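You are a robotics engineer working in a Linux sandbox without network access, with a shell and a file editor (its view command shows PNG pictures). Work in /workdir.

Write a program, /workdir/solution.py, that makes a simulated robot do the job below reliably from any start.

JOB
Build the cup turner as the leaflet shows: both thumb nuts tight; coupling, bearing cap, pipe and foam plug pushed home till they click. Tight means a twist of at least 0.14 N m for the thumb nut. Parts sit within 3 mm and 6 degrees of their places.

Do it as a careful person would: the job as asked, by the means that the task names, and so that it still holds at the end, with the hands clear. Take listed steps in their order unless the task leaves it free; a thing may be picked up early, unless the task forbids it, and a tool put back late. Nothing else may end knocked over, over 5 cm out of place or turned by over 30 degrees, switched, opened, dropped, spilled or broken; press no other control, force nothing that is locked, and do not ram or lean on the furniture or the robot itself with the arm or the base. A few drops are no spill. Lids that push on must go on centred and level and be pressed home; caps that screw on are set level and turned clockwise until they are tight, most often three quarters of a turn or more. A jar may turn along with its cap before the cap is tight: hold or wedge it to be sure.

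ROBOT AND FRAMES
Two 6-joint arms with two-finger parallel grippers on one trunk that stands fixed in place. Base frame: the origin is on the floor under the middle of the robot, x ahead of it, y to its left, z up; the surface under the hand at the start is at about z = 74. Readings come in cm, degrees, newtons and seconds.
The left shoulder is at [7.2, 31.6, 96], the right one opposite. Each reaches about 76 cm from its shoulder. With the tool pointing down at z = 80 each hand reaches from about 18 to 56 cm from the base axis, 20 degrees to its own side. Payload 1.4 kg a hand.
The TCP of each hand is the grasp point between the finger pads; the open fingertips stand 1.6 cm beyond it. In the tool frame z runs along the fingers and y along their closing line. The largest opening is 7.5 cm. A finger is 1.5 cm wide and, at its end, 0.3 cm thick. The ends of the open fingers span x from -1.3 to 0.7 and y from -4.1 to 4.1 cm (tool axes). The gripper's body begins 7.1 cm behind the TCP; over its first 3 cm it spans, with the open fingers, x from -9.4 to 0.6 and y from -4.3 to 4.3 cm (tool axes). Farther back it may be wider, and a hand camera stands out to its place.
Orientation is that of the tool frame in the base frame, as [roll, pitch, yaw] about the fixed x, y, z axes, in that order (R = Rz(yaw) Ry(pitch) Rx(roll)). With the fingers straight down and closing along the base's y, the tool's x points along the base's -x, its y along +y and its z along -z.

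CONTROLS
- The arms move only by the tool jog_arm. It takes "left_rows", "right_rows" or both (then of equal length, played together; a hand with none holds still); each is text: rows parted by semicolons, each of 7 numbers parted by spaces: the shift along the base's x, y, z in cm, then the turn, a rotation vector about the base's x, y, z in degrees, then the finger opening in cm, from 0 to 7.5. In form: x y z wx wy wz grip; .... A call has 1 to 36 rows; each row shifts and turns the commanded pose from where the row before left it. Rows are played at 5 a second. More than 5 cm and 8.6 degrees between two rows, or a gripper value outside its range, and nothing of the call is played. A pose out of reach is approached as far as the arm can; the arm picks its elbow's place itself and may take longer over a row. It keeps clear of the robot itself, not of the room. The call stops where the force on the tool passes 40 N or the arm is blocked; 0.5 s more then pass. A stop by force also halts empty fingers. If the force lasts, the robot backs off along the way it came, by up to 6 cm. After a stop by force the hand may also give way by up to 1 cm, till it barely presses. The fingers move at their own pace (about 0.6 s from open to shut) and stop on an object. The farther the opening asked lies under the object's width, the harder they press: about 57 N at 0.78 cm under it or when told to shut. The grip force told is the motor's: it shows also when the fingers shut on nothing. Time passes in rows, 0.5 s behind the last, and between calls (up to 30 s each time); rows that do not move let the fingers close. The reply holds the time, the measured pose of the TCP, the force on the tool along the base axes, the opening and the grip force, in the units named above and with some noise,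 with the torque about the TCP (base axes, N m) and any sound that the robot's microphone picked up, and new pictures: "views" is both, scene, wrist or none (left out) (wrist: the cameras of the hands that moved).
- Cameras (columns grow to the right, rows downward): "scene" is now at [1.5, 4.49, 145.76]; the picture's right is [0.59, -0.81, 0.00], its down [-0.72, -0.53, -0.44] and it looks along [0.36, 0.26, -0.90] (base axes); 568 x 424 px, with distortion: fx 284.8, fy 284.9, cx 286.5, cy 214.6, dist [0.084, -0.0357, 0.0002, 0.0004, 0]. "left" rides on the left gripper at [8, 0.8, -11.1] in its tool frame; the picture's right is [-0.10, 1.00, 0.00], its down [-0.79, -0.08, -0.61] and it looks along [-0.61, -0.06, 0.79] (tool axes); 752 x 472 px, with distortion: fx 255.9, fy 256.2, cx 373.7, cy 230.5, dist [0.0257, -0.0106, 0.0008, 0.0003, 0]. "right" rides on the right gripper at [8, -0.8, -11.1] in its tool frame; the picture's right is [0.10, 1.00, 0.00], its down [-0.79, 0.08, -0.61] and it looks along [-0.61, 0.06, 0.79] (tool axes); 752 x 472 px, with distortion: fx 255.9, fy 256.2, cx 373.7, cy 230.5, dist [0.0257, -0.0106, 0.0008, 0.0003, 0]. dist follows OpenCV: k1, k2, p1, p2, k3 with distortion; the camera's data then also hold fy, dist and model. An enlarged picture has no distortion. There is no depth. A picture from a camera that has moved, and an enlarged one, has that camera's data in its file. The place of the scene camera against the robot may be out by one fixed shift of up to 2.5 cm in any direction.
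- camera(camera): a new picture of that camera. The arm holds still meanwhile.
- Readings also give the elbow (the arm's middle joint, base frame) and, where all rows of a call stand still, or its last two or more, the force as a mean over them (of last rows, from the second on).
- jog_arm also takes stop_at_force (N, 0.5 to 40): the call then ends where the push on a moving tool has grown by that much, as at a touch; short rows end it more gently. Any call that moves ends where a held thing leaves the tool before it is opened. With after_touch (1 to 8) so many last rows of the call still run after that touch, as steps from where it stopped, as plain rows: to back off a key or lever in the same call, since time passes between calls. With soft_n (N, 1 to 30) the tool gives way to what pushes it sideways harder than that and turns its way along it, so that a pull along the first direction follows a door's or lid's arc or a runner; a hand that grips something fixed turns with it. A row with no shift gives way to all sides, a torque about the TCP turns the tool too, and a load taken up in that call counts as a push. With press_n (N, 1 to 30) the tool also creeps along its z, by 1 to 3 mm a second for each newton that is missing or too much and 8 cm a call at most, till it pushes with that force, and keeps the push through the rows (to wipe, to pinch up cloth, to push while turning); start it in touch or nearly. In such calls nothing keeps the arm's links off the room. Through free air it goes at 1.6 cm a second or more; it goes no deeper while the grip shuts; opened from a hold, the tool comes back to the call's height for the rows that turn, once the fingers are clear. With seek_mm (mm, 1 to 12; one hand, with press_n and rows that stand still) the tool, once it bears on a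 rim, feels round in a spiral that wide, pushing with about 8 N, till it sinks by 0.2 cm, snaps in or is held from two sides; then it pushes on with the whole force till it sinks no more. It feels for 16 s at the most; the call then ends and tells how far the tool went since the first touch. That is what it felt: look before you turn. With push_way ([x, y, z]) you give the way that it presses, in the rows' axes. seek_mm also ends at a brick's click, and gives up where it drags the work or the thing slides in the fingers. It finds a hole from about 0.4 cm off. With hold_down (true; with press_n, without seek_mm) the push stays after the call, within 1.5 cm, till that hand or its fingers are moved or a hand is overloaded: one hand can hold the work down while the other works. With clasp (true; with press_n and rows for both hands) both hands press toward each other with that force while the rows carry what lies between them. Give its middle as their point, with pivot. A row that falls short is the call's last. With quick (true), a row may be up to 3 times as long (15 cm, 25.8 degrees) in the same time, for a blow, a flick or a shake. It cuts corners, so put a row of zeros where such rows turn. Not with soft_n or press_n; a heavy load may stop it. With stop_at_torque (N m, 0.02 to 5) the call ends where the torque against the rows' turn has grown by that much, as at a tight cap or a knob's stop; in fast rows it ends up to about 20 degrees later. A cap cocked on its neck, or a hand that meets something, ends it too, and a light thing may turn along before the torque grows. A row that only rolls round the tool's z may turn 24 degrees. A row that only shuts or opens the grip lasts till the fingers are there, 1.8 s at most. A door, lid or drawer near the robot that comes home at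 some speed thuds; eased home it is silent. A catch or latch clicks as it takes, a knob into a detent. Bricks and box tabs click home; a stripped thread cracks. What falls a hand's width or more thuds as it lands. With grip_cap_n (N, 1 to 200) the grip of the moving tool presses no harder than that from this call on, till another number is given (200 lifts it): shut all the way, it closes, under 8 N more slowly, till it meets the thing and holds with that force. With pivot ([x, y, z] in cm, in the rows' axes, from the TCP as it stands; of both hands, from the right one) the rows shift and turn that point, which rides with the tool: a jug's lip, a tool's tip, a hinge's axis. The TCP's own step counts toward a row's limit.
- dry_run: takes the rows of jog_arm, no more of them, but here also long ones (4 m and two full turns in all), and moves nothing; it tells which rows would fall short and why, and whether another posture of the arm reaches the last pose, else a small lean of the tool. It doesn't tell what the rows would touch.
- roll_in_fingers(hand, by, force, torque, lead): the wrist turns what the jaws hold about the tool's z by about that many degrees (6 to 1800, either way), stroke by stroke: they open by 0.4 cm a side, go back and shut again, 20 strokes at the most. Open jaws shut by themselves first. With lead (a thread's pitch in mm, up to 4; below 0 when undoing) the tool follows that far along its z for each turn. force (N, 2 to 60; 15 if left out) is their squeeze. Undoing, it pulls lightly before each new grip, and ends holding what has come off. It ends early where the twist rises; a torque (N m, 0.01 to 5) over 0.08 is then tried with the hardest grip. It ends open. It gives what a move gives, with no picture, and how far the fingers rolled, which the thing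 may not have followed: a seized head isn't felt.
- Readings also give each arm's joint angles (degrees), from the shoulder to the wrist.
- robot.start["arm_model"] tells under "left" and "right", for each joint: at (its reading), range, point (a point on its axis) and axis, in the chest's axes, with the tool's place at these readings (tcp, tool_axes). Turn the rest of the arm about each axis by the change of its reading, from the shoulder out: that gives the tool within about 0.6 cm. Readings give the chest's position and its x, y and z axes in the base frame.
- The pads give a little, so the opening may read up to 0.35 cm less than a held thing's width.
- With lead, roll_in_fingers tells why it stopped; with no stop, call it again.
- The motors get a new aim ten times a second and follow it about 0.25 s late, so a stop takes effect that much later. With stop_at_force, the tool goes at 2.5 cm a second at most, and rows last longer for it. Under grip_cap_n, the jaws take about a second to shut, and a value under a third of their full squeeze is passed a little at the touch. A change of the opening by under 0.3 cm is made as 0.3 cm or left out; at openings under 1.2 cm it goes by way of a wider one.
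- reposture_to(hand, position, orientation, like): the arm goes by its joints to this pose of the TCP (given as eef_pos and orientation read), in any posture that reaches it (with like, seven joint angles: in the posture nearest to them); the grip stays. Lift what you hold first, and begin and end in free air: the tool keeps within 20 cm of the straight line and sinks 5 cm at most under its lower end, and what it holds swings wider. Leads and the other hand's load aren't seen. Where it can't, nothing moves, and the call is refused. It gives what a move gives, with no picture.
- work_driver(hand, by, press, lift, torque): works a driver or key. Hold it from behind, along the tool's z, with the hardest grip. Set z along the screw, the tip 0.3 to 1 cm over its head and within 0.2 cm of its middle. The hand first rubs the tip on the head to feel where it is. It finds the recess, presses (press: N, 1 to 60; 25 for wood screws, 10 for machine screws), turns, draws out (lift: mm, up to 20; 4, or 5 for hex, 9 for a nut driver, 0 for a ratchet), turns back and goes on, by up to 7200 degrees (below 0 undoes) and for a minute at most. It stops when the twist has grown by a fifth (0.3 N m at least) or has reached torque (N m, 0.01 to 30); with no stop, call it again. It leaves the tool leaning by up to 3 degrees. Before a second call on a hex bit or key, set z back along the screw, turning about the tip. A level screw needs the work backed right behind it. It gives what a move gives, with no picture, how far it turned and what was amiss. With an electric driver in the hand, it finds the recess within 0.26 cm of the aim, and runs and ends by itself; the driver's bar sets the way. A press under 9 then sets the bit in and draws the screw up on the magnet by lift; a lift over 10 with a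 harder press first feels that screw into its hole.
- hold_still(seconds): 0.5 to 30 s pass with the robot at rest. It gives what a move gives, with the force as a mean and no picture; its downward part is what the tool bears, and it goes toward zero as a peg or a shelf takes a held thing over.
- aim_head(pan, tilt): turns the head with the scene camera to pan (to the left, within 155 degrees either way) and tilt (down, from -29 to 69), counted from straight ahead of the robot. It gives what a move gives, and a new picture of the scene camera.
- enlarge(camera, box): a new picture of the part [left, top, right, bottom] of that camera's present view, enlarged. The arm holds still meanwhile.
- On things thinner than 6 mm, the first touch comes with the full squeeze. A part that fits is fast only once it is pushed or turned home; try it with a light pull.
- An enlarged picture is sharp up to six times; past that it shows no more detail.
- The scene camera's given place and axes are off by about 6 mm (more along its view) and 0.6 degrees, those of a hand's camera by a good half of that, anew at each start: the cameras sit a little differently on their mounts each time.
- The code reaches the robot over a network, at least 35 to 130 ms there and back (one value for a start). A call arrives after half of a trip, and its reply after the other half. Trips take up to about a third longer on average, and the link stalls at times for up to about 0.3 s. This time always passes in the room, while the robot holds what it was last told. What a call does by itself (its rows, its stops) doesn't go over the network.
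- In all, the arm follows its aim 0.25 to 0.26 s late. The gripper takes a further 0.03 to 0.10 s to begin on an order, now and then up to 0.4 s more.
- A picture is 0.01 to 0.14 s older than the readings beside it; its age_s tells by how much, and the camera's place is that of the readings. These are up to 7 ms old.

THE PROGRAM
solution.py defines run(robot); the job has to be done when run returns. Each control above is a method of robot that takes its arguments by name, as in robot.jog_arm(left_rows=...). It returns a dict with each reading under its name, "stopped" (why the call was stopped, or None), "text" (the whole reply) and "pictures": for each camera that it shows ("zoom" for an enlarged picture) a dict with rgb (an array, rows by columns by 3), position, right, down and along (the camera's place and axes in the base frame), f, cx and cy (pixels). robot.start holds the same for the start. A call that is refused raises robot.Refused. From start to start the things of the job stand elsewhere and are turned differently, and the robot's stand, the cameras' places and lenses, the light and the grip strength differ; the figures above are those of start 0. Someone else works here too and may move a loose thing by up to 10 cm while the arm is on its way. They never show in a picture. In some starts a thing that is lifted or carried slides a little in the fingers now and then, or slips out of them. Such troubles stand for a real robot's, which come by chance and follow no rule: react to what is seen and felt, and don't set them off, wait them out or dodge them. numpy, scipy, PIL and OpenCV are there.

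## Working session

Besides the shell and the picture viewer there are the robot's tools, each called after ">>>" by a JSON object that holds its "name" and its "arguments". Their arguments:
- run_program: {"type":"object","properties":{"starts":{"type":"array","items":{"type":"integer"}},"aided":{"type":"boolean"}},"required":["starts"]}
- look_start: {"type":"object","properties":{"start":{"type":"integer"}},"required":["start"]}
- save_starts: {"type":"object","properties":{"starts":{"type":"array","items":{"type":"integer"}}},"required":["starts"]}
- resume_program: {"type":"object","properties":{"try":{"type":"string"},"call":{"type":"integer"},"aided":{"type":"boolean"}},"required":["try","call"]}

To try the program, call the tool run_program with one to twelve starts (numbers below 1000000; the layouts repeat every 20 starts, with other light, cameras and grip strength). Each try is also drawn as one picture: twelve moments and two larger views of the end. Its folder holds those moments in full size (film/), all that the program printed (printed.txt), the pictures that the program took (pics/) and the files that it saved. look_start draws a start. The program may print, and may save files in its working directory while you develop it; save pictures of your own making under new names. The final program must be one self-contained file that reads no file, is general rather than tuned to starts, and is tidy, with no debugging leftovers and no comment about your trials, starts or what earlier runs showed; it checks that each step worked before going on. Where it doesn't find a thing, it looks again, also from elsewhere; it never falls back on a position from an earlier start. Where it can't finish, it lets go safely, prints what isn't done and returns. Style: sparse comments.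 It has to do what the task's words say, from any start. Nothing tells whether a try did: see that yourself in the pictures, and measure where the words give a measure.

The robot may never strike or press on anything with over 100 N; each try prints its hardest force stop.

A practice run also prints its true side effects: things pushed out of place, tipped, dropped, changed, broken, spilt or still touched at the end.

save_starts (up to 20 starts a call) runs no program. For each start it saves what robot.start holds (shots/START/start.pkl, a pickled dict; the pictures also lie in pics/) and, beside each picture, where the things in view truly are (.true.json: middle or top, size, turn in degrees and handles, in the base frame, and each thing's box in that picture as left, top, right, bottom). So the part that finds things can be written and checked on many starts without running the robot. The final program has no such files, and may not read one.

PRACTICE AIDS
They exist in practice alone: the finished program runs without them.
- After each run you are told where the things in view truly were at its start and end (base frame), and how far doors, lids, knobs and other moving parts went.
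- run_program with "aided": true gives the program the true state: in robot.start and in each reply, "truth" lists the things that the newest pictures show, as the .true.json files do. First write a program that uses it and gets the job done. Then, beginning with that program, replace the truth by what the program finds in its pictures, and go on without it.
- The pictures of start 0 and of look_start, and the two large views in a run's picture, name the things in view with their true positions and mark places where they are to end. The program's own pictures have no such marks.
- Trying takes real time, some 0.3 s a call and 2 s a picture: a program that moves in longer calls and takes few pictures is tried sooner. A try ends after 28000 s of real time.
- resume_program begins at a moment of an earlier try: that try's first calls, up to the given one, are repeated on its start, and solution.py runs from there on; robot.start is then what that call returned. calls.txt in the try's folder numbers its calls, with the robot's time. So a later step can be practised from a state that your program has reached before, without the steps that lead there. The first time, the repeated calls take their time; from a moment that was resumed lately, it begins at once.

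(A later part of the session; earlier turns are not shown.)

```bash
cd /workdir && cat src/a_geom.py src/b_mesh.py src/d_vision.py
```

```text
import itertools
from collections import namedtuple

import cv2
import numpy as np
from scipy.ndimage import gaussian_filter1d
from scipy.spatial.transform import Rotation

# Lengths are in cm, angles in degrees, and poses are 4x4 matrices.

X, Y, Z = np.eye(3)
RAD = np.pi / 180
norm = np.linalg.norm
inv = np.linalg.inv


class Trouble(Exception):
    """A step did not work out."""


def unit(v):
    return np.asarray(v, float) / (norm(v, axis=-1, keepdims=True) + 1e-12)


def rot(vector):
    return cv2.Rodrigues(np.asarray(vector, float) * RAD)[0]


def rotvec(R):
    return Rotation.from_matrix(R).as_rotvec(degrees=True)


def pose(p=(0, 0, 0), R=None):
    T = np.eye(4)
    T[:3, 3] = p
    if R is not None:
        T[:3, :3] = R
    return T


def turn(vector):
    return pose(R=rot(vector))


def apply(T, points):
    return np.asarray(points, float) @ T[:3, :3].T + T[:3, 3]


def gap(A, B):
    """Shift and turn that lead from pose A to pose B, in their common axes."""
    return np.r_[B[:3, 3] - A[:3, 3], rotvec(B[:3, :3] @ A[:3, :3].T)]


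def nudged(T, step):
    return pose(T[:3, 3] + step[:3], rot(step[3:]) @ T[:3, :3])


def shifted(T, shift):
    return pose(T[:3, 3] + shift, T[:3, :3])


def between(a, b):
    """The smallest rotation that takes direction a to direction b."""
    axis = np.cross(a, b)
    return rot(unit(axis) * np.arctan2(norm(axis), np.dot(a, b)) / RAD)


def angle(a, b):
    return np.arccos(np.clip(unit(a) @ unit(b), -1, 1)) / RAD


def heading(v):
    return np.arctan2(v[1], v[0]) / RAD


def wrap(a, period=360):
    return (a + period / 2) % period - period / 2


def skew(v):
    return np.array([[0, -v[2], v[1]], [v[2], 0, -v[0]], [-v[1], v[0], 0]])


# ---------------------------------------------------------------- meshes

def triangles(face):
    """Ear clipping of a flat polygon."""
    normal = np.cross(face, np.roll(face, -1, 0)).sum(0)
    left, out = list(range(len(face))), []
    while len(left) > 3:
        for k in range(len(left)):
            ear = face[[left[k - 2], left[k - 1], left[k]]]
            sides = np.roll(ear, -1, 0) - ear
            others = face[[i for i in left if i not in (left[k - 2], left[k - 1], left[k])]]
            inside = (np.cross(sides, others[:, None] - ear) @ normal > -1e-9).all(1)
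            if np.cross(sides[0], sides[1]) @ normal > -1e-9 and not inside.any():
                break
        out.append(ear)
        left.pop(k - 1)
    return out + [face[left]]


def prism(outline, z0, z1, T=np.eye(4)):
    """Faces of a counter-clockwise outline drawn out along z."""
    low, high = (apply(T, [(*p, z) for p in outline]) for z in (z0, z1))
    walls = [np.array([low[i - 1], low[i], high[i], high[i - 1]]) for i in range(len(low))]
    return [low[::-1], high] + walls


def box(xs, ys, zs):
    return prism([(xs[0], ys[0]), (xs[1], ys[0]), (xs[1], ys[1]), (xs[0], ys[1])], *zs)


def lathe(profile, T=np.eye(4), n=40):
    """Faces of a profile of (radius, z), listed with the solid on its left, turned about z."""
    a = (np.arange(n) + 0.5) * 2 * np.pi / n
    rings = [apply(T, np.c_[r * np.cos(a), r * np.sin(a), np.full(n, z)]) for r, z in profile]
    faces = []
    for (r0, _), (r1, _), p, q in zip(profile, profile[1:], rings, rings[1:]):
        for i in range(n):
            corners = [p[i - 1], p[i], q[i], q[i - 1]]
            faces.append(np.array(corners[1:] if r0 == 0 else corners[:3] if r1 == 0 else corners))
    return faces


def pocket(xs, ys, top, depth):
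    """Walls and floor of a rectangular hollow."""
    faces = box(xs, ys, (top - depth, top))
    return [f[::-1] for f in faces[:1] + faces[2:]]


def plate(xs, ys, zs, hollows):
    """Faces of a box with hollows (xs, ys, depth) in its top."""
    faces = box(xs, ys, zs)
    del faces[1]
    gx = sorted({*xs, *(v for h in hollows for v in h[0])})
    gy = sorted({*ys, *(v for h in hollows for v in h[1])})
    for cx, cy in itertools.product(zip(gx, gx[1:]), zip(gy, gy[1:])):
        if not any(h[0][0] < np.mean(cx) < h[0][1] and h[1][0] < np.mean(cy) < h[1][1] for h in hollows):
            faces.append(box(cx, cy, zs)[1])
    for hx, hy, depth in hollows:
        faces += pocket(hx, hy, zs[1], depth)
    return faces


class Mesh:
    """Triangles that hide things, and the edges that a camera may see."""

    def __init__(self, *solids, rings=()):
        tris, edges = [], []
        for faces in solids:
            sides = {}
            for face in faces:
                normal = unit(np.cross(face, np.roll(face, -1, 0)).sum(0))
                tris += triangles(face)
                for p, q in zip(face, np.roll(face, -1, 0)):
                    key = frozenset((tuple(p.round(6)), tuple(q.round(6))))
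                    sides.setdefault(key, [p, q]).append(normal)
            for side in sides.values():
                if len(side) == 3:
                    side += self.neighbours(faces, *side)
                if len(side) > 3 and side[2] @ side[3] < 0.99999:
                    edges.append(side[:4])
        for centre, axis, radius in rings:
            a = np.arange(21) * np.pi / 10
            points = centre + radius * np.c_[np.cos(a), np.sin(a), 0 * a] @ between(Z + 1e-6 * X, axis).T
            edges += [[p, q, axis, 0 * axis] for p, q in zip(points, points[1:])]
        self.tris = np.array(tris)
        self.p, self.q, self.n1, self.n2 = np.array(edges).transpose(1, 0, 2)
        self.crease = (self.n1 * self.n2).sum(1) < 0.87
        self.corners = np.unique(self.tris.reshape(-1, 3).round(4), axis=0)
        self.middle = (self.corners.min(0) + self.corners.max(0)) / 2
        self.radius = norm(self.corners - self.middle, axis=1).max()

    @staticmethod
    def neighbours(faces, p, q, own):
        """Normal of the face that meets the edge p-q along a shorter stretch of it."""
        for face in faces:
            t = (face - p) @ unit(q - p)
            on = (norm(face - p - np.outer(t, unit(q - p)), axis=1) < 1e-6) & (t > -1e-6) & (t < norm(q - p) + 1e-6)
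            normal = unit(np.cross(face, np.roll(face, -1, 0)).sum(0))
            if on.sum() > 1 and abs(normal @ own) < 0.99:
                return [normal]
        return []

    def surface(self, spacing):
        """Points spread over the mesh."""
        a, b, c = self.tris.transpose(1, 0, 2)
        area = norm(np.cross(b - a, c - a), axis=1) / 2
        rng = np.random.default_rng(0)
        k = rng.choice(len(area), int(area.sum() / spacing ** 2) + 1, p=area / area.sum())
        return np.einsum('ij,ijk->ik', rng.dirichlet([1, 1, 1], len(k)), self.tris[k])


# ---------------------------------------------------------------- pictures and model fitting

class Node:
    """A pose that a fit may adjust."""

    def __init__(self, T):
        self.T = T.copy()
        self.cov = np.zeros((6, 6))


Item = namedtuple('Item', 'mesh node offset', defaults=[np.eye(4)])
Prior = namedtuple('Prior', 'parent node T weight')
WORLD = Node(np.eye(4))


def prior(node, sigma, parent=WORLD, T=None):
    """Ties a node to its parent; sigma is six deviations, or a covariance, in the parent's axes."""
    sigma = np.asarray(sigma, float)
    weight = np.diag(1 / sigma) if sigma.ndim == 1 else inv(np.linalg.cholesky(sigma))
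    return Prior(parent, node, inv(parent.T) @ node.T if T is None else T, weight)


def spread(shift, turns):
    return np.r_[np.broadcast_to(shift, 3), np.broadcast_to(turns, 3)]


class Picture:
    def __init__(self, data, node=None):
        self.rgb = np.ascontiguousarray(data['rgb'])
        self.size = np.array(self.rgb.shape[1::-1])
        self.f = np.array([data['f'], data.get('fy', data['f'])])
        self.centre = np.array([data['cx'], data['cy']]) - 0.5
        self.dist = np.asarray(data.get('dist', np.zeros(5)))
        axes = np.c_[data['right'], data['down'], data['along']]
        self.told = pose(data['position'], Rotation.from_matrix(axes).as_matrix())
        self.node = node or Node(self.told)
        self.tone = cv2.GaussianBlur(np.sqrt(self.rgb.astype(np.float32) + 12) * 20, (0, 0), 0.7)
        rough = cv2.Laplacian(self.tone, cv2.CV_32F)
        self.grain = max(0.35, 1.1 * float(np.median(norm(rough[::3, ::3], axis=2))) / 1.6)

    def pixels(self, local):
        """Pixels of points given in the camera's frame."""
        u = local[..., :2] / np.maximum(local[..., 2:], 0.1)
        if self.dist.any():
            k1, k2, p1, p2 = self.dist[:4]
            x, y = u[..., :1], u[..., 1:]
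            r2 = np.minimum(x * x + y * y, 4)
            u = u * (1 + k1 * r2 + k2 * r2 * r2) + np.concatenate(
                [2 * p1 * x * y + p2 * (r2 + 2 * x * x), p1 * (r2 + 2 * y * y) + 2 * p2 * x * y], -1)
        return u * self.f + self.centre

    def project(self, points):
        return self.pixels(apply(inv(self.node.T), points))

    def ray(self, pixel):
        u = (np.asarray(pixel) - self.centre) / self.f
        for _ in range(4):
            u = u + (pixel - self.pixels(np.r_[u, 1])) / self.f
        return self.node.T[:3, :3] @ np.r_[u, 1]

    def on_level(self, pixel, z):
        ray, eye = self.ray(pixel), self.node.T[:3, 3]
        return eye + ray * (z - eye[2]) / ray[2]

    def inside(self, pixels, border=0):
        return ((pixels >= border) & (pixels <= self.size - 1 - border)).all(-1)


def hidden(points, tris, slack=0.08):
    """Which points lie behind triangles; all in the camera's frame."""
    a, b, c = tris.transpose(1, 0, 2)
    normal = np.cross(b - a, c - a)
    height = (normal * a).sum(1)
    front = (height < 0) & (tris[:, :, 2].max(1) > 0)
    if not front.any() or not len(points):
        return np.zeros(len(points), bool)
    a, b, c, normal, height = a[front], b[front], c[front], normal[front], height[front]
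    rays = unit(points).astype(np.float32)
    hit = rays @ unit(np.cross(a, b)).T.astype(np.float32) < -2e-6
    hit &= rays @ unit(np.cross(b, c)).T.astype(np.float32) < -2e-6
    hit &= rays @ unit(np.cross(c, a)).T.astype(np.float32) < -2e-6
    i, j = np.nonzero(hit)
    reach = height[j] / np.minimum((rays[i] * normal[j]).sum(1), -1e-12)
    return np.bincount(i[reach < norm(points[i], axis=1) - slack], minlength=len(points)) > 0


def placed(item):
    return item.node.T @ item.offset


def blocking(eye, items, points):
    """Triangles, in the camera's frame, of the items that may stand before the points."""
    out, rays, back = [np.zeros((0, 3, 3))], unit(points), inv(eye)
    for item in items:
        T = back @ placed(item)
        middle = apply(T, item.mesh.middle)
        if len(rays) and (norm(np.cross(rays, middle), axis=1) < item.mesh.radius).any():
            out.append(apply(T, item.mesh.tris))
    return np.concatenate(out)


def outline(pic, item, others=(), spacing=6.0):
    """Points on the item's visible edges: edge number, place along it, and whether it is a silhouette."""
    mesh, T = item.mesh, inv(pic.node.T) @ placed(item)
    eye = inv(T)[:3, 3]
    view = unit(eye - (mesh.p + mesh.q) / 2)
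    f1, f2 = (mesh.n1 * view).sum(1), (mesh.n2 * view).sum(1)
    rim = f1 * f2 < 0
    p, q = apply(T, mesh.p), apply(T, mesh.q)
    shown = np.flatnonzero((rim | mesh.crease & (np.maximum(f1, f2) > 0.02)) & (np.minimum(p, q)[:, 2] > 0.5))
    length = np.minimum(norm(pic.pixels(q[shown]) - pic.pixels(p[shown]), axis=1), 3000)
    ends = np.cumsum(length)
    at = np.arange(spacing / 2, ends[-1] if len(ends) else 0, spacing)
    k = np.searchsorted(ends, at)
    edge, part = shown[k], 1 - (ends[k] - at) / length[k]
    points = p[edge] + part[:, None] * (q[edge] - p[edge])
    keep = pic.inside(pic.pixels(points), 4) & (norm(points[:, :2], axis=1) < 1.9 * points[:, 2])
    edge, part, points = edge[keep], part[keep], points[keep]
    things = [item] + [o for o in others if o is not item]
    keep = ~hidden(points, blocking(pic.node.T, things, points))
    return edge[keep], part[keep], rim[edge[keep]]


class Track:
    """One item's edge points in one picture, and the picture's edges near them."""

    def __init__(self, pic, item, others, spacing=6.0):
        self.pic, self.item, self.spacing = pic, item, spacing
        mesh = item.mesh
        self.edge, self.part, self.rim = outline(pic, item, others, spacing)
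        way = mesh.q[self.edge] - mesh.p[self.edge]
        self.local, self.way = mesh.p[self.edge] + self.part[:, None] * way, unit(way)
        self.locate()

    def locate(self):
        T = placed(self.item)
        self.points = apply(T, self.local)
        self.pixels = self.pic.project(self.points)
        along = unit(self.pic.project(self.points + 0.02 * self.way @ T[:3, :3].T) - self.pixels)
        self.normal = along[:, ::-1] * (1, -1)
        self.scale = self.pic.f[0] / apply(inv(self.pic.node.T), self.points)[:, 2]

    def scan(self, reach):
        """Finds the strongest few picture edges along each point's normal."""
        self.origin, self.across = self.pixels, self.normal
        steps = np.arange(-int(reach) - 3, int(reach) + 3.1, 0.5)
        along = self.normal[:, ::-1] * (-1, 1)
        profile = 0
        for t in (-3, -1.5, 0, 1.5, 3):
            grid = ((self.pixels + t * along)[:, None] + steps[:, None] * self.normal[:, None]).astype(np.float32)
            profile = profile + cv2.remap(self.pic.tone, grid, None, cv2.INTER_LINEAR, borderMode=cv2.BORDER_REPLICATE) / 5
        slope = norm(gaussian_filter1d(profile, 1.3, axis=1, order=1, mode='nearest'), axis=2) * 2
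        ridge = slope - gaussian_filter1d(slope, 6, axis=1, mode='nearest')
        a, b, c = slope[:, :-2], slope[:, 1:-1], slope[:, 2:]
        strength = np.where((b > a) & (b >= c), np.maximum(ridge[:, 1:-1], 0), 0)
        place = steps[1:-1] + 0.25 * (a - c) / np.minimum(a - 2 * b + c, -1e-6)
        best = np.argsort(-strength, axis=1)[:, :5]
        self.offsets = np.take_along_axis(place, best, 1)
        strength = np.take_along_axis(strength, best, 1) / self.pic.grain
        self.trust = strength ** 2 / (strength ** 2 + 1.0) * (0.6 + 0.4 * strength / (strength + 6))

    def match(self, width):
        """Distance to the matching picture edge, and a weight for it."""
        miss = self.offsets - ((self.pixels - self.origin) * self.across).sum(1)[:, None]
        odds = self.trust * np.exp(-0.5 * (miss / np.reshape(width, (-1, 1))) ** 2)
        sharp = odds ** 2
        total = sharp.sum(1) + 1e-12
        return (sharp * miss).sum(1) / total, odds.max(1)

    def slopes(self):
        """How the points' pixels move along their normals as the points move in the world."""
        moved = self.pic.project(self.points[:, None] + 0.001 * np.eye(3)) - self.pixels[:, None]
        return np.einsum('ijk,ik->ij', moved, self.across) / 0.001


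def solve(tracks, priors, width):
    """One Gauss-Newton step for the nodes that have a prior."""
    nodes = list(dict.fromkeys(p.node for p in priors))
    index = {n: slice(6 * i, 6 * i + 6) for i, n in enumerate(nodes)}
    H, g = np.zeros((6 * len(nodes),) * 2), np.zeros(6 * len(nodes))

    def add(blocks, miss):
        blocks = [(index[n], J) for n, J in blocks if n in index]
        for i, Ji in blocks:
            g[i] += Ji.T @ miss
            for j, Jj in blocks:
                H[i, j] += Ji.T @ Jj

    for p in priors:
        back = np.kron(np.eye(2), p.parent.T[:3, :3].T)
        lever = np.eye(6)
        lever[:3, 3:] = -skew(p.node.T[:3, 3] - p.parent.T[:3, 3]) * RAD
        add([(p.node, p.weight @ back), (p.parent, -p.weight @ back @ lever)],
            p.weight @ gap(inv(p.parent.T) @ p.node.T, p.T))
    for t in tracks:
        miss, weight = t.match(np.maximum(width, 0.02 * t.scale))
        noise = np.hypot(0.3 + 0.25 * width, 0.008 * t.scale) * np.sqrt(max(1, 24 / t.spacing))
        w = np.sqrt(weight) / noise
        slopes = t.slopes() * w[:, None]
        add([(n, sign * np.c_[slopes, np.cross(t.points - n.T[:3, 3], slopes) * RAD])
             for n, sign in ((t.item.node, 1), (t.pic.node, -1))], miss * w)
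    cov = inv(H)
    step = cov @ g
    for n, i in index.items():
        n.T, n.cov = nudged(n.T, step[i]), cov[i, i]
    for t in tracks:
        t.locate()


def fit(pics, items, priors, others=(), reach=8.0):
    """Draws the items' edges onto those of the pictures; returns the tracks."""
    scene = list(items) + list(others)
    while True:
        tracks = [t for t in (Track(p, i, scene) for p in pics for i in items) if len(t.edge) > 2]
        for t in tracks:
            t.scan(reach * 1.3)
        for width in (0.6, 0.5, 0.4, 0.33, 0.3):
            solve(tracks, priors, max(reach * width, 0.9))
        if reach <= 3:
            return tracks
        reach = max(3, reach * 0.42)


def agreement(tracks, item=None):
    """How well edge points found picture edges, from 0 to about 0.9, and how many there are."""
    odds = [t.match(np.maximum(1.1, 0.025 * t.scale))[1] for t in tracks if item is None or t.item is item]
    odds = np.concatenate(odds + [np.zeros(0)])
    return (float(odds.mean()) if len(odds) else 0.0), len(odds)


def edge_maps(pic, shrink, blur):
    """Picture edges sorted into eight directions, widened by blur."""
    tone = cv2.resize(pic.tone, None, fx=1 / shrink, fy=1 / shrink, interpolation=cv2.INTER_AREA)
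    gx, gy = (cv2.Sobel(tone, cv2.CV_32F, *d) / 8 for d in ((1, 0), (0, 1)))
    xx, xy, yy = (gx * gx).sum(2), (gx * gy).sum(2), (gy * gy).sum(2)
    size, way = np.sqrt(xx + yy), 0.5 * np.arctan2(2 * xy, xx - yy)
    ridge = np.maximum(size - cv2.GaussianBlur(size, (0, 0), 1.6), 0) / pic.grain
    trust = ridge ** 2 / (ridge ** 2 + 0.8) * (0.6 + 0.4 * ridge / (ridge + 6))
    maps = []
    for k in range(8):
        m = (trust * np.cos(way - k * np.pi / 8) ** 12).astype(np.float32)
        m = cv2.dilate(m, np.ones((2 * blur + 1,) * 2, np.uint8))
        m = cv2.GaussianBlur(m, (0, 0), 0.4 + 0.5 * blur)
        maps.append(m - 0.7 * cv2.blur(m, (21, 21)))
    return maps


def shift_scores(maps, pixels, normals, reach):
    """Mean edge response of the points for every shift of up to reach pixels."""
    h, w = maps[0].shape
    total = np.zeros((2 * reach + 1,) * 2, np.float32)
    bins = np.round(np.arctan2(normals[:, 1], normals[:, 0]) * 8 / np.pi).astype(int) % len(maps)
    for (x, y), k in zip(np.round(pixels).astype(int).tolist(), bins.tolist()):
        x0, x1, y0, y1 = max(x - reach, 0), min(x + reach + 1, w), max(y - reach, 0), min(y + reach + 1, h)
        if x0 < x1 and y0 < y1:
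            total[y0 - y + reach:y1 - y + reach, x0 - x + reach:x1 - x + reach] += maps[k][y0:y1, x0:x1]
    return total / max(len(pixels), 1)
```

```bash
cd /workdir && cat dev/dims0.py dev/vb.py dev/draw.py dev/x_common.py dev/mont.py
```

```text
D=dict(utop=12.05,ptop=10.,bt=1.8,s1=-11.5,s1w=.95,s1l=2.55,s2=-.5,s2w=.65,s2l=2.6,sd=1.7,r0=2.89,r1=14.09,rw=2.92,rd=0.4,
 uh=9.85,uc=0.4,ur=2.53,uz=7.5,um=0.2,us=3.7,usr=0.29,ut=2.5,utc=.2,
 ph=9.0,pc=0.4,pr=1.5,pz=7.5,pm=0.1,ps=3.0,psr=.3,
 mr=2.46,mf=2.7,ml=2.36,mft=0.17,msr=.35,mo=0,me=0.58,met=0.17,
 bh=0.36,ch=0.33,nr=1.05,nh=0.85,nu=.68,nd2=.38,nc=0.08,nd=0.32,
 cr=1.3,cc=.12,ci=1.15,cs=.5,br=1.5,bf=1.75,bft=.25,bi=1.3,
 fr=2.85,fc=.3,fe=2.2,fl=1.0,fi=1.25,pir=1.05,pii=.8,b0=4.0,b1=7.0,tw=.3,tf=.3)
UPRIGHT=np.array([[0,0,1,0],[1,0,0,0],[0,1,0,0],[0,0,0,1.]])
def arc(r,z,n=12):
    return [(r*np.cos(a),z-r*np.sin(a)) for a in np.linspace(0,np.pi,n+1)]
def upright(t,h,c,r,z,m,s,sr,top,ten,tc):
    half=[(ten-tc,-1.5),(ten,-1.5+tc),(ten,0),(5,0),(5,h-c),(5-c,h),(r+m,h),(r,h-m)]
    out=half+arc(r,z)+[(-y,v) for y,v in half[::-1]]
    return Mesh(prism(out,-t/2,t/2,UPRIGHT),*[lathe([(0,h-.3),(sr,h-.3),(sr,top-.08),(sr-.08,top),(0,top)],pose((0,y,0)),16) for y in(-s,s)])
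LV=[1.6,1.3,0,-1,-2.5,-4,-5.5,-6.7]
for i,v in enumerate([(.25,-.25,.25,.25),(.33,-.5,.3,.3),(.45,-1.0,.5,.45),(.55,-1.45,.65,.55),(.7,-2.2,1.15,.9),(.85,-3.4,1.7,1.3),(1,-5.4,2.2,1.8),(1.1,-9,2.5,2.3)]):
    for k,x in zip(('xf','xb','tf','tb'),v): D[k+str(i)]=x
def finger(D,s):
    rings=[np.array([(D['xb%d'%i],0,z),(D['xf%d'%i],0,z),(D['xf%d'%i]-0.0,D['tf%d'%i],z),(D['xb%d'%i],D['tb%d'%i],z)]) for i,z in enumerate(LV)][::-1]
    faces=[rings[0][::-1],rings[-1]]+[np.array([p[i-1],p[i],q[i],q[i-1]]) for p,q in zip(rings,rings[1:]) for i in range(4)]
    return Mesh([(f*(1,s,1))[::s] for f in faces])
def build(name,D):
    if name in('fa','fb'): return finger(D,1 if name=='fa' else -1)
    g=type('g',(),D)
    if name=='base':
        return Mesh(plate((-15,15),(-6,6),(.3,2.1),[((g.s1-g.s1w,g.s1+g.s1w),(-g.s1l,g.s1l),g.sd),((g.s2-g.s2w,g.s2+g.s2w),(-g.s1l,g.s1l),g.sd),((g.r0,g.r1),(-g.rw,g.rw),g.rd)]))
    if name=='board': return Mesh(box((-12,12),(-14,14),(0,1.8)))
    if name=='mup': return upright(1.8,g.uh,g.uc,g.ur,g.uz,g.um,g.us,g.usr,g.utop,g.ut,g.utc)
    if name=='pup': return upright(1.2,g.ph,g.pc,g.pr,g.pz,g.pm,g.ps,g.psr,g.ptop,g.ut,g.utc)
    if name=='motor':
        f=g.ml-1.2
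        return Mesh(lathe([(0,-1.2),(g.mf,-1.2),(g.mf,-1.2+g.mft),(g.mr,-1.2+g.mft),(g.mr,f),(0,f)],UPRIGHT),
          lathe([(0,f-.2),(g.msr,f-.2),(g.msr,2.7),(g.msr-.1,2.8),(0,2.8)],pose((0,0,-g.mo))@UPRIGHT,20),
          box((f-g.met,f),(2.42,3.3),(-g.me,g.me)),box((f-g.met,f),(-3.3,-2.42),(-g.me,g.me)))
    if name=='bar': return Mesh(box((-.9,.9),(-5,5),(-.6,.6)),rings=[(np.array([0,y,s*.6]),s*Z,g.bh) for y in(-g.us,g.us) for s in(-1,1)])
    if name=='cap': return Mesh(box((-.6,.6),(-4,4),(-.7,.7)),rings=[(np.array([0,y,s*.7]),s*Z,g.ch) for y in(-g.ps,g.ps) for s in(-1,1)])
    if name=='nut': return Mesh(lathe([(0,-.65),(g.nu,-.65),(g.nu,.65-g.nh),(g.nr-g.nc,.65-g.nh),(g.nr,.65-g.nh+g.nc),(g.nr,.65-g.nc),(g.nr-g.nc,.65),(0,.65)]),rings=[(.65*Z,Z,g.nd),(-.65*Z,-Z,g.nd2)])
    if name=='coupling': return Mesh(lathe([(0,-1.5),(g.cs-.1,-1.5),(g.cs-.1,-1.6),(g.cs,-1.8),(g.cr-g.cc,-1.8),(g.cr,-1.8+g.cc),(g.cr,1.8),(g.ci,1.8),(1.07,1.6),(1.07,0),(0,0)],UPRIGHT))
    if name=='bush': return Mesh(lathe([(1.1,-.6),(g.bi,-.9),(g.bf,-.9),(g.bf,g.bft-.9),(g.br,g.bft-.9),(g.br,.9-g.bft),(g.bf,.9-g.bft),(g.bf,.9),(g.bi,.9),(1.1,.6),(1.1,-.6)],UPRIGHT))
    if name=='foam': return Mesh(lathe([(0,1),(1.05,1),(1.05,-2.5),(g.fi,-2.8),(g.fr-g.fc,-2.8),(g.fr,g.fc-2.8),(g.fr,2.8-g.fl),(g.fe,2.8),(0,2.8)],UPRIGHT))
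    if name=='pipe': return Mesh(lathe([(g.pii,-10),(g.pir-.1,-10),(g.pir,-9.9),(g.pir,9.9),(g.pir-.1,10),(g.pii,10),(g.pii,-10)],UPRIGHT,28))
    if name=='tray': return Mesh(plate((-5.5,5.5),(-2.8,2.8),(-.9,.9),[((g.tw-5.5,5.5-g.tw),(g.tw-2.8,2.8-g.tw),1.8-g.tf)]))
import sys,glob,pickle,time,json
sys.path.insert(0,'/workdir/dev')
for f in ['src/a_geom.py','src/b_mesh.py','src/d_vision.py','dev/dims0.py']: exec(compile(open('/workdir/'+f).read(),f,'exec'))
from draw import overlay
from mont import mont
np.set_printoptions(precision=2,suppress=True,linewidth=170)
def yawed(p,yaw): return pose(p,rot(yaw*Z))
def snap_to(pic,items,reach=14,shrink=1):
    maps=edge_maps(pic,shrink,1)
    best=None;T0=pic.node.T
    for roll in (-4,-2,0,2,4):
        pic.node.T=T0@turn(roll*Z)
        tr=[Track(pic,i,items,8) for i in items]
        S=shift_scores(maps,np.concatenate([t.pixels for t in tr])/shrink,np.concatenate([t.normal for t in tr]),reach)
        j=np.unravel_index(S.argmax(),S.shape)
        if best is None or S[j]>best[0]: best=(S[j],roll,(np.array(j[::-1])-reach)*shrink,np.concatenate([t.pixels for t in tr]).mean(0))
    pic.node.T=T0@turn(best[1]*Z)
    a,b=unit(pic.ray(best[3])),unit(pic.ray(best[3]+best[2]))
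    pic.node.T[:3,:3]=between(b,a)@pic.node.T[:3,:3]
    return best
def bundle(pics,named,priors,keys,others=(),reaches=(8,5,3,3),per=None,sig=0.3):
    """named: list of (name,node,offset)"""
    for reach in reaches:
        meshes={n:build(n,D) for n in {n for n,_,_ in named}}
        dm={}
        for k in keys:
            for n in meshes:
                if k in USES[n]:
                    m=build(n,{**D,k:D[k]+1e-3})
                    if m.p.shape!=meshes[n].p.shape: print('topology',n,k);continue
                    dm[n,k]=((m.p-meshes[n].p)/1e-3,(m.q-meshes[n].q)/1e-3)
        items=[Item(meshes[n],node,off) for n,node,off in named]
        tracks=[]
        for p in pics:
            for (n,_,_),it in zip(named,items):
                if per and not per(p,it): continue
                t=Track(p,it,[i for i in items if not per or per(p,i)]+list(others)+getattr(p,'occ',[]))
                if len(t.edge)>2: t.name=n;t.scan(reach*1.3);tracks.append(t)
        nodes=list(dict.fromkeys(p.node for p in priors));N=6*len(nodes)
        index={n:np.arange(6*i,6*i+6) for i,n in enumerate(nodes)}
        for width in (.6,.5,.4,.3,.3):
            width=max(width*reach,.9)
            H=np.zeros((N+len(keys),)*2);g=np.zeros(N+len(keys));H[N:,N:]=np.eye(len(keys))/sig**2
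            def add(blocks,miss):
                blocks=[(index[n] if isinstance(n,Node) else n,J) for n,J in blocks if not isinstance(n,Node) or n in index]
                for i,Ji in blocks:
                    g[i]+=Ji.T@miss
                    for j,Jj in blocks: H[np.ix_(i,j)]+=Ji.T@Jj
            for p in priors:
                back=np.kron(np.eye(2),p.parent.T[:3,:3].T);lever=np.eye(6);lever[:3,3:]=-skew(p.node.T[:3,3]-p.parent.T[:3,3])*RAD
                add([(p.node,p.weight@back),(p.parent,-p.weight@back@lever)],p.weight@gap(inv(p.parent.T)@p.node.T,p.T))
            for t in tracks:
                miss,weight=t.match(np.maximum(width,0.02*t.scale))
                w=np.sqrt(weight)/(np.hypot(.3+.25*width,.008*t.scale)*2);s=t.slopes()*w[:,None]
                B=[(n,sg*np.c_[s,np.cross(t.points-n.T[:3,3],s)*RAD]) for n,sg in((t.item.node,1),(t.pic.node,-1))]
                R=placed(t.item)[:3,:3];t.d={}
                for i,k in enumerate(keys):
                    if (t.name,k) in dm:
                        a,b=dm[t.name,k];t.d[i]=a[t.edge]*(1-t.part[:,None])+b[t.edge]*t.part[:,None]
                if t.d: B.append((N+np.array(list(t.d)),np.array([((d@R.T)*s).sum(1) for d in t.d.values()]).T))
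                add(B,miss*w)
            cov=inv(H);st=cov@g
            for n,i in index.items(): n.T=nudged(n.T,st[i])
            for i,k in enumerate(keys): D[k]+=st[N+i]
            for t in tracks:
                for i,d in t.d.items(): t.local=t.local+d*st[N+i]
                t.locate()
    print(' '.join(f'{k}={D[k]:.3f}({np.sqrt(cov[N+i,N+i]):.3f})' for i,k in enumerate(keys)))
    return tracks
class U(dict):
    def __missing__(s,n):
        used=set()
        src=open('/workdir/dev/dims0.py').read().split("if name=='%s'"%n)[1].split("if name==")[0]
        import re
        s[n]=set(re.findall(r'g\.(\w+)',src));return s[n]
USES=U()
def loadpics(run):
    L=pickle.load(open(glob.glob(f'/workdir/runs/{run}*/log.pkl')[0],'rb'))
    return {t:dict(list(r['pictures'].values())[0],reply=r) for t,n,k,r in L if r.get('pictures') and t and isinstance(t,str)}
import cv2, numpy as np
from PIL import Image
def overlay(pic,tracks,out=None,up=1,crop=None):
    im=cv2.resize(pic.rgb,None,fx=up,fy=up,interpolation=cv2.INTER_CUBIC) if up!=1 else pic.rgb.copy()
    for t in tracks:
        if t.pic is not pic: continue
        w=t.match(np.maximum(1.1,0.025*t.scale))[1] if hasattr(t,'offsets') else np.ones(len(t.pixels))
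        for p,n,a in zip(t.pixels,t.normal,w):
            c=(0,255,0) if a>0.35 else (255,0,255)
            p=(p+0.5)*up-0.5;d=np.array([-n[1],n[0]])*1.0
            cv2.line(im,tuple(((p-d)*16).astype(int).tolist()),tuple(((p+d)*16).astype(int).tolist()),c,1,cv2.LINE_AA,4)
    if crop is not None: im=im[crop[1]*up:crop[3]*up,crop[0]*up:crop[2]*up]
    if out: Image.fromarray(im).save(out)
    return im
import numpy as np, pickle, time
from scipy.spatial.transform import Rotation as Ro
from PIL import Image
np.set_printoptions(precision=2,suppress=True,linewidth=160)
def rx(a): return Ro.from_euler('x',a,degrees=True).as_matrix()
def ry(a): return Ro.from_euler('y',a,degrees=True).as_matrix()
def rz(a): return Ro.from_euler('z',a,degrees=True).as_matrix()
def pose(R,p):
    T=np.eye(4);T[:3,:3]=R;T[:3,3]=p;return T
SG={'left':-1,'right':1}
def fk(side,q):
    s=SG[side];q1,q2,q4,q5,q6,q7=q
    A=rz(s*q1)
    p=np.array([2,0,0])+ry(q2)@[0,0,26.4]+ry(q2+q4)@[-6,0,24.5]+ry(q2+q4+q5)@[0,0,7.4]
    R=A@ry(q2+q4+q5)@rx(s*(q6-90))@rz(s*q7)
    return pose(R,np.array([6,-30*s,96])+A@p+R@[4.4,0,16.64])
def ik(side,T):
    s=SG[side];R=T[:3,:3]
    W=T[:3,3]-R@[4.4,0,16.64]-[6,-30*s,96]
    az=np.degrees(np.arctan2(W[1],W[0]))
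    phi,b,c=Ro.from_matrix(rz(-az)@R).as_euler('YXZ',degrees=True)
    phi%=360
    u=np.hypot(W[0],W[1])-2-7.4*np.sin(np.radians(phi));v=W[2]-7.4*np.cos(np.radians(phi))
    L=np.hypot(6,24.5);d=np.hypot(u,v)
    c2=(d*d-26.4**2-L*L)/(2*26.4*L)
    if abs(c2)>1: return None
    e=np.arccos(c2)
    q2=np.degrees(np.arctan2(u,v)-np.arctan2(L*np.sin(e),26.4+L*np.cos(e)))
    q4=np.degrees(e+np.arctan2(6,24.5))
    return np.array([s*az,q2,q4,phi-q2-q4,90+s*b,s*c])
LO=np.array([-148,-88,2,-88,2,-118]);HI=np.array([173,118,175,88,178,118])
def margin(side,T):
    q=ik(side,T)
    return -99 if q is None else min((q-LO).min(),(HI-q).min())
DOWN=ry(180)
def tool(p,yaw=0,lean=0,side=0):
    return pose(rz(yaw)@rx(side)@ry(-lean)@DOWN,p)
def readT(r,s): return pose(Ro.from_euler('xyz',r[s+'_orientation'],degrees=True).as_matrix(),r[s+'_eef_pos'])
def readq(r,s): return np.delete(r[s+'_joint angles'],2)
def diff(A,B): return np.r_[B[:3,3]-A[:3,3],Ro.from_matrix(B[:3,:3]@A[:3,:3].T).as_rotvec(degrees=True)]
CAMP={'left':np.array([8,.8,-11.1]),'right':np.array([8,-.8,-11.1])}
CAMR={'left':np.array([[-.098,.995,0],[-.786,-.0775,-.613],[-.61,-.06,.79]]).T,'right':np.array([[.098,.995,0],[-.786,.0775,-.613],[-.61,.06,.79]]).T}
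def project(p,X):
    d=np.asarray(X)-p['position']
    x,y=d@p['right']/(d@p['along']),d@p['down']/(d@p['along'])
    if 'dist' in p:
        r2=x*x+y*y;k=1+p['dist'][0]*r2+p['dist'][1]*r2*r2;x,y=x*k,y*k
    return np.array([p['cx']+p['f']*x,p['cy']+p['f']*y])
class X:
    def __init__(s,robot): s.r=robot;s.last=robot.start;s.log=[];s.grip={'left':7.5,'right':7.5};s.pics=dict(robot.start.get('pictures',{}))
    def call(s,name,tag='',**k):
        r=getattr(s.r,name)(**k)
        if 'left_eef_pos' in r: s.last=r
        s.pics.update(r.get('pictures',{}))
        s.log.append((tag,name,k,{a:b for a,b in r.items()}))
        return r
    def T(s,side): return readT(s.last,side)
    def go(s,side,T,grip=None,step=3,views='none',**k):
        if grip is not None: s.grip[side]=grip
        A=s.T(side);q0=readq(s.last,side);q1=ik(side,T)
        n=int(max(2,np.ceil(np.linalg.norm(diff(A,T)[:3])/step),np.ceil(np.abs(q1-q0).max()/5)))
        while 1:
            P=[A]+[fk(side,q0+(q1-q0)*(i+1)/n) for i in range(n)] if k.get('joint',True) else None
            D=[diff(a,b) for a,b in zip(P,P[1:])]
            if max(np.linalg.norm(d[:3]) for d in D)<4.5 and max(np.linalg.norm(d[3:]) for d in D)<8: break
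            n+=1
        for i in range(0,n,36):
            r=s.call('jog_arm',views=views,**{side+'_rows':';'.join(' '.join(f'{v:.3f}' for v in [*d,s.grip[side]]) for d in D[i:i+36])},**k)
        print(side,'err',diff(T,s.T(side)),'q',readq(r,side),'F',r[side+'_ft_force'],r['stopped'])
        return r
    def zoom(s,cam,Xw,zoom,tag):
        p=s.pics[cam]
        if cam!='scene':
            T=s.T(cam);p=dict(p,position=T[:3,3]+T[:3,:3]@CAMP[cam],**dict(zip(['right','down','along'],(T[:3,:3]@CAMR[cam]).T)))
        h,w=p['rgb'].shape[:2];c=project(p,Xw);hw=np.array([w,h])/zoom/2
        c=np.clip(c,hw,np.array([w,h])-hw)
        r=s.call('enlarge',tag,camera=cam,box=[int(v) for v in (*(c-hw),*(c+hw))])
        Image.fromarray(r['pictures']['zoom']['rgb']).save(tag+'.png')
    def snap(s,cam,tag):
        r=s.call('camera',tag,camera=cam);Image.fromarray(r['pictures'][cam]['rgb']).save(tag+'.png')
    def save(s): pickle.dump(s.log,open('log.pkl','wb'))
import sys
from PIL import Image, ImageDraw
def mont(fs,out,c=2,scale=1.0,labels=None):
    ims=[Image.open(f).convert('RGB') if isinstance(f,str) else Image.fromarray(f) for f in fs]
    if scale!=1: ims=[im.resize((int(im.width*scale),int(im.height*scale)),Image.LANCZOS) for im in ims]
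    w=max(i.width for i in ims); h=max(i.height for i in ims)
    M=Image.new('RGB',(w*c,h*((len(ims)+c-1)//c)))
    d=ImageDraw.Draw(M)
    for i,im in enumerate(ims):
        M.paste(im,((i%c)*w,(i//c)*h))
        l=labels[i] if labels else (fs[i][-28:] if isinstance(fs[i],str) else str(i))
        d.text(((i%c)*w+3,(i//c)*h+3),l,fill=(255,255,0))
    M.save(out)
if __name__=='__main__':
    mont(sys.argv[4:],sys.argv[1],int(sys.argv[2]),float(sys.argv[3]))
```

```bash
cd /workdir && ls runs/007_start9 runs/007_start6 runs/004_start1 start0 start0/pics; cat dev/e4.py; head -c 3000 /tmp/a.txt
```

```text
runs/004_start1:
a.png
a_mot.png
a_nut.png
a_nut2.png
a_up.png
b.png
b_bar.png
b_cap.png
b_up.png
c.png
c_mot.png
c_up.png
calls.txt
d.png
d_mot.png
d_up.png
e.png
f.png
f_up.png
film
film.png
g.png
g_mot.png
h.png
h_mot.png
i.png
j.png
j_bush.png
j_cpl.png
j_foam.png
j_pipe.png
j_tray.png
k.png
k_bush.png
k_cpl.png
k_foam.png
k_pe.png
l.png
l_bush.png
l_cpl.png
l_foam.png
l_pe.png
log.pkl
m.png
m_bush.png
m_cpl.png
n.png
n_cpl.png
n_foam.png
o.png
o_tray.png
pics
printed.txt
solution.py

runs/007_start6:
a.png
b.png
b_n.png
c.png
c_n.png
calls.txt
d.png
d_cap.png
e.png
e_cap.png
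film
film.png
log.pkl
pics
printed.txt
solution.py

runs/007_start9:
a.png
b.png
b_n.png
c.png
c_n.png
calls.txt
d.png
d_base.png
e.png
e_l0.png
e_l1.png
e_l2.png
e_l3.png
e_l4.png
film
film.png
g0.png
g0_z.png
g1.png
g1_z.png
g2.png
g2_z.png
g3.png
g3_z.png
log.pkl
pics
printed.txt
r0.png
r0_z.png
r1.png
r1_z.png
r2.png
r2_z.png
r3.png
r3_z.png
s0.png
s1.png
s2.png
s3.png
solution.py

start0:
pics

start0/pics:
000_left.json
000_left.png
000_right.json
000_right.png
000_scene.json
000_scene.png
def run(robot):
    x=X(robot)
    try: main(x)
    finally: x.save()
def main(x):
    def view(side,T,items,tag,grip=None):
        print(tag,margin(side,T))
        if margin(side,T)<0: return
        x.go(side,T,grip);x.snap(side,tag)
        for n,(P,z) in items.items(): x.zoom(side,P,z,tag+'_'+n)
    tr={}
    for t in x.r.start['truth']: tr.setdefault(t['name'],[]).append(t)
    if abs(tr['turner base'][0]['centre'][0]-39.4)<.2:
        n=[34.3,43.5,75.1]
        view('left',tool([30,43,90],0,0),{},'a')
        view('left',tool([31,42,81],0,10),{'n':(n,6)},'b')
        view('left',tool([35,40,81],70,0),{'n':(n,6)},'c')
        view('left',tool([30,34,81],0,30),{'base':([33.4,30,75],4)},'d')
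        view('left',tool([50,25,92],0,45),{'l%d'%i:([64,25+dy,z],4) for i,(dy,z) in enumerate([(8,86),(0,86),(-8,86),(8,79),(0,79)])},'e')
        x.go('left',tool([36,20,93],0,20))
        x.go('left',tool([40,8,90],-30,20))
        x.go('right',tool([36,-6,94],70,35))
        for i,g in enumerate([7.5,4,1.5,0]):
            x.call('jog_arm',left_rows=f'0 0 0 0 0 0 {g}',views='none');x.grip['left']=g
            x.snap('left','g%d'%i);x.zoom('left',(x.T('left')@[0,0,-1.5,1])[:3],1.7,'g%d_z'%i)
        x.call('jog_arm',left_rows=f'0 0 0 0 0 0 4',views='none');x.grip['left']=4
        for i,(yaw,lean) in enumerate([(-30,20),(-90,0),(20,0),(70,0)]):
            x.go('left',tool([40,8,90],yaw,lean))
            x.snap('right','r%d'%i);x.zoom('right',(x.T('left')@[-2,0,-4,1])[:3],2.5,'r%d_z'%i)
            x.zoom('scene',(x.T('left')@[0,0,-8,1])[:3],3,'s%d'%i)
    else:
        n=[27.6,45.7,74.6];c=[25.1,60.5,74.7]
        view('left',tool([28,45,90],0,0),{},'a')
        view('left',tool([29,45,80],20,0),{'n':(n,6)},'b')
        view('left',tool([29,42,80],80,25),{'n':(n,6)},'c')
        view('left',tool([27,59,81],50,0),{'cap':(c,3)},'d')
        view('left',tool([29,62,81],10,0),{'cap':(c,3)},'e')
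stopped None
text t: 0.0
left_eef_pos: [23.14, 61.01, 96.54]
left_orientation: [178.4, -0.4, -179.8]
left_ft_force: [0.3, -0.2, 0.5]
left_moment: [0.04, -0.01, 0.0]
left_gripper_width: 7.5
left_grasp_force: 0.0
left_joint angles: [-54.7, 22.5, 0.0, 81.0, 75.4, 91.3, -54.5]
left_elbow: [13.0, 39.9, 120.41]
right_eef_pos: [27.1, -2.98, 99.45]
right_orientation: [178.9, 0.1, -179.7]
right_ft_force: [0.5, -0.2, -0.2]
right_moment: [0.02, 0.0, -0.01]
right_gripper_width: 7.5
right_grasp_force: 0.1
right_joint angles: [46.4, 21.7, 0.0, 75.3, 82.1, 89.3, 46.0]
right_elbow: [14.1, -21.52, 120.51]
chest position: [-0.0, -0.0, 95.99]
chest axes: [[1.0, 0.0, 0.0], [0.0, 1.0, 0.0], [0.0, 0.0, 1.0]]
head pan, tilt: [36.3, 63.8]
t 0.0
left_eef_pos [23.14, 61.01, 96.54]
left_orientation [178.4, -0.4, -179.8]
left_ft_force [0.3, -0.2, 0.5]
left_moment [0.04, -0.01, 0.0]
left_gripper_width 7.5
left_grasp_force 0.0
left_joint angles [-54.7, 22.5, 0.0, 81.0, 75.4, 91.3, -54.5]
left_elbow [13.0, 39.9, 120.41]
right_eef_pos [27.1, -2.98, 99.45]
right_orientation [178.9, 0.1, -179.7]
right_ft_force [0.5, -0.2, -0.2]
right_moment [0.02, 0.0, -0.01]
right_gripper_width 7.5
right_grasp_force 0.1
right_joint angles [46.4, 21.7, 0.0, 75.3, 82.1, 89.3, 46.0]
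right_elbow [14.1, -21.52, 120.51]
chest position [-0.0, -0.0, 95.99]
chest axes [[1.0, 0.0, 0.0], [0.0, 1.0, 0.0], [0.0, 0.0, 1.0]]
head pan, tilt [36.3, 63.8]
scene {'position': array([  1.5 ,   4.49, 145.76]), 'right': array([ 0.5922, -0.8058,  0.    ]), 'down': array([-0.723 , -0.5314, -0.4415]), 'along': array([ 0.3557,  0.2614, -0.8973]), 'f': 284.8, 'cx': 286.5, 'cy': 214.6, 'fy': 284.9, 'dist': array([ 0.084 , -0.0357,  0.0002,  0.0004,  0.    ]), 'model': 'radial', 'age_s': 0.123, 'rgb': (424, 568, 3)}
right {'position': array([ 18.9 ,  -4.1 , 110.46]), 'right': array([-0.1028,  0.9946,  0.0195]), 'down': array([0.7855, 0.0692, 0.6149]), 'along': array([ 0.6102,  0.0785, -0.7884]), 'f': 255.9, 'cx': 373.7, 'cy': 230.5, 'fy': 256.2, 'dist': array([ 0.0257, -0.0106,  0.0008,  0.0003,  0.    ]), 'model': 'radial', 'age_s': 0.115, 'rgb': (472, 752, 3)}
left {'position': array([ 15.21,  61.45, 107.69]), 'right': array([0.0949, 0.9951, 0.0286]), 'down': array([ 0.7911, -0.0928,  0.6045]), 'along': array([ 0.6042, -0.0348, -0.7961]), 'f': 255.9, 'cx': 373.7, 'cy': 230.5, 'fy': 256.2, 'dist': array([ 0.0257, -0.0106,  0.0008,  0.0003,  0.    ]), 'model': 'radial', 'age_s': 0.095, 'rgb': (472, 752, 3)}
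arm_model {'left': {'at': [-54.7, 22.45, 0.0, 81.0, 75.43, 91.26, -54.49], 'range': [[-148.0, 173.0], [-88.0, 118.0], [0.0, 0.0], [2.0, 175.0], [-88.0, 88.0], [2.0, 178.0], [-118.0, 118.0]], 'point': [[6.0, 30.0, -4.09], [7.16, 31.63, 0.0], [7.16, 31.63, 0.0], [12.98, 39.86, 24.4], [27.56, 60.45, 24.54], [29.92, 63.79, 17.22], [27.62, 60.67, 13.61]], 'axis': [[0.0, 0.0, -1.0], [-0.8162, 0.5778, 0.0], [0.0, 0.0, 0.0], [-0.8162, 0.5778, 0.0], [-0.8162, 0.5778, 0.0], [0.5777, 0.816, 0.0195], [0.0066, -0.0286, 0.9996]], 'slid
```

View /workdir/start0/pics/000_scene.png

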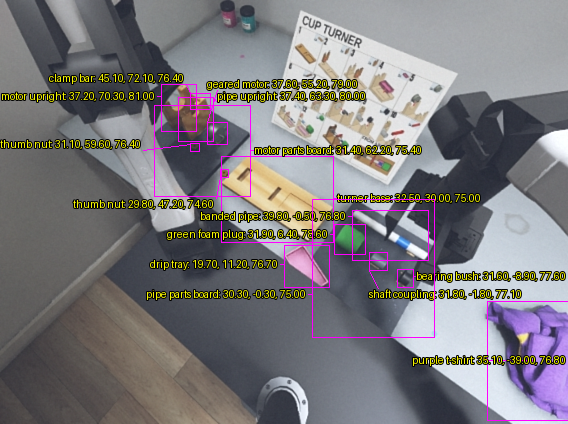

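```bash
cd /workdir/runs/007_start9 && python ../../dev/mont.py /tmp/m1.png 2 1 e_l0.png e_l1.png e_l2.png e_l3.png e_l4.png e.png && python ../../dev/mont.py /tmp/m2.png 2 1 r0_z.png r1_z.png r2_z.png r3_z.png g1_z.png g1.png; python - <<'E'
import pickle,glob
import numpy as np
d=pickle.load(open('/workdir/shots/0/start.pkl','rb'))
print(d.keys())
import json
for f in sorted(glob.glob('/workdir/shots/0/pics/*scene*.true.json')):
    for t in json.load(open(f)) if isinstance(json.load(open(f)),list) else json.load(open(f))['things']: print(t)
E
```

```text
dict_keys(['stopped', 'text', 't', 'left_eef_pos', 'left_orientation', 'left_ft_force', 'left_moment', 'left_gripper_width', 'left_grasp_force', 'left_joint angles', 'left_elbow', 'right_eef_pos', 'right_orientation', 'right_ft_force', 'right_moment', 'right_gripper_width', 'right_grasp_force', 'right_joint angles', 'right_elbow', 'chest position', 'chest axes', 'head pan, tilt', 'pictures', 'arm_model'])
{'name': 'turner base', 'centre': [32.5, 30.0, 75.0], 'size': [30.0, 12.0, 2.1], 'yaw': -90.0, 'tilt': 0, 'foot_top_z': [74.0, 76.1], 'box': [221, 156, 333, 242]}
{'name': 'motor upright', 'centre': [37.2, 70.3, 81.0], 'size': [1.8, 10.0, 13.5], 'yaw': -89.0, 'tilt': 0, 'foot_top_z': [74.3, 87.8], 'box': [161, 84, 196, 131]}
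{'name': 'pipe upright', 'centre': [37.4, 63.3, 80.0], 'size': [1.2, 10.0, 11.5], 'yaw': -89.0, 'tilt': 0, 'foot_top_z': [74.3, 85.8], 'box': [178, 97, 213, 141]}
{'name': 'drip tray', 'centre': [19.7, 11.2, 76.7], 'size': [11.0, 5.6, 1.8], 'yaw': 67.0, 'tilt': 0, 'foot_top_z': [75.8, 77.6], 'box': [284, 245, 329, 287]}
{'name': 'geared motor', 'centre': [37.6, 55.2, 79.0], 'size': [5.4, 6.6, 4.0], 'yaw': 97.0, 'tilt': 90, 'foot_top_z': [76.3, 81.7], 'box': [207, 122, 227, 144]}
{'name': 'clamp bar', 'centre': [45.1, 72.1, 76.4], 'size': [1.8, 10.0, 1.2], 'yaw': -4.0, 'tilt': 0, 'foot_top_z': [75.8, 77.0], 'box': [190, 93, 210, 109]}
{'name': 'bearing bush', 'centre': [31.6, -8.9, 77.6], 'size': [3.5, 3.5, 1.8], 'yaw': -95.0, 'tilt': 90, 'foot_top_z': [75.8, 79.3], 'box': [397, 269, 413, 287]}
{'name': 'thumb nut', 'centre': [31.1, 59.6, 76.4], 'size': [2.1, 2.1, 1.3], 'yaw': 131.0, 'tilt': 0, 'foot_top_z': [75.8, 77.1], 'box': [190, 143, 199, 151]}
{'name': 'thumb nut', 'centre': [29.8, 47.2, 74.6], 'size': [2.1, 2.1, 1.3], 'yaw': 6.0, 'tilt': 0, 'foot_top_z': [74.0, 75.3], 'box': [220, 169, 228, 177]}
{'name': 'shaft coupling', 'centre': [31.8, -1.8, 77.1], 'size': [2.6, 2.6, 3.6], 'yaw': 89.0, 'tilt': 90, 'foot_top_z': [75.8, 78.4], 'box': [369, 252, 387, 270]}
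{'name': 'bearing cap', 'centre': [19.9, 66.8, 76.4], 'size': [1.2, 8.0, 1.4], 'yaw': 180.0, 'tilt': 90, 'foot_top_z': [75.8, 77.0]}
{'name': 'banded pipe', 'centre': [39.8, -0.5, 76.8], 'size': [2.1, 2.1, 20.0], 'yaw': -95.0, 'tilt': 90, 'foot_top_z': [75.8, 77.9], 'box': [352, 210, 428, 260]}
{'name': 'green foam plug', 'centre': [31.9, 6.4, 78.6], 'size': [5.7, 5.7, 5.6], 'yaw': -91.0, 'tilt': 90, 'foot_top_z': [75.8, 81.5], 'box': [334, 224, 365, 254]}
{'name': 'motor parts board', 'centre': [31.4, 62.2, 75.4], 'size': [24.0, 28.0, 2.9], 'yaw': -89.0, 'tilt': 0, 'foot_top_z': [74.0, 76.9], 'box': [154, 105, 250, 196]}
{'name': 'pipe parts board', 'centre': [30.3, -0.3, 75.0], 'size': [24.0, 28.0, 2.1], 'yaw': -91.0, 'tilt': 0, 'foot_top_z': [74.0, 76.1], 'box': [312, 199, 434, 337]}
{'name': 'purple t-shirt', 'centre': [35.1, -39.0, 76.8], 'corners': [[25.1, -38.5, 77.8], [27.3, -48.1, 75.3], [46.2, -40.6, 75.1], [39.9, -27.3, 74.7]], 'top_z': 81.3, 'own_corners': [[33.3, -45.3, 74.2], [42.0, -42.4, 74.2], [44.7, -39.4, 74.1], [26.9, -43.4, 74.1]], 'lies_open': 0.2, 'neck': [37.2, -29.0, 74.2], 'box': [487, 301, 582, 420]}
```

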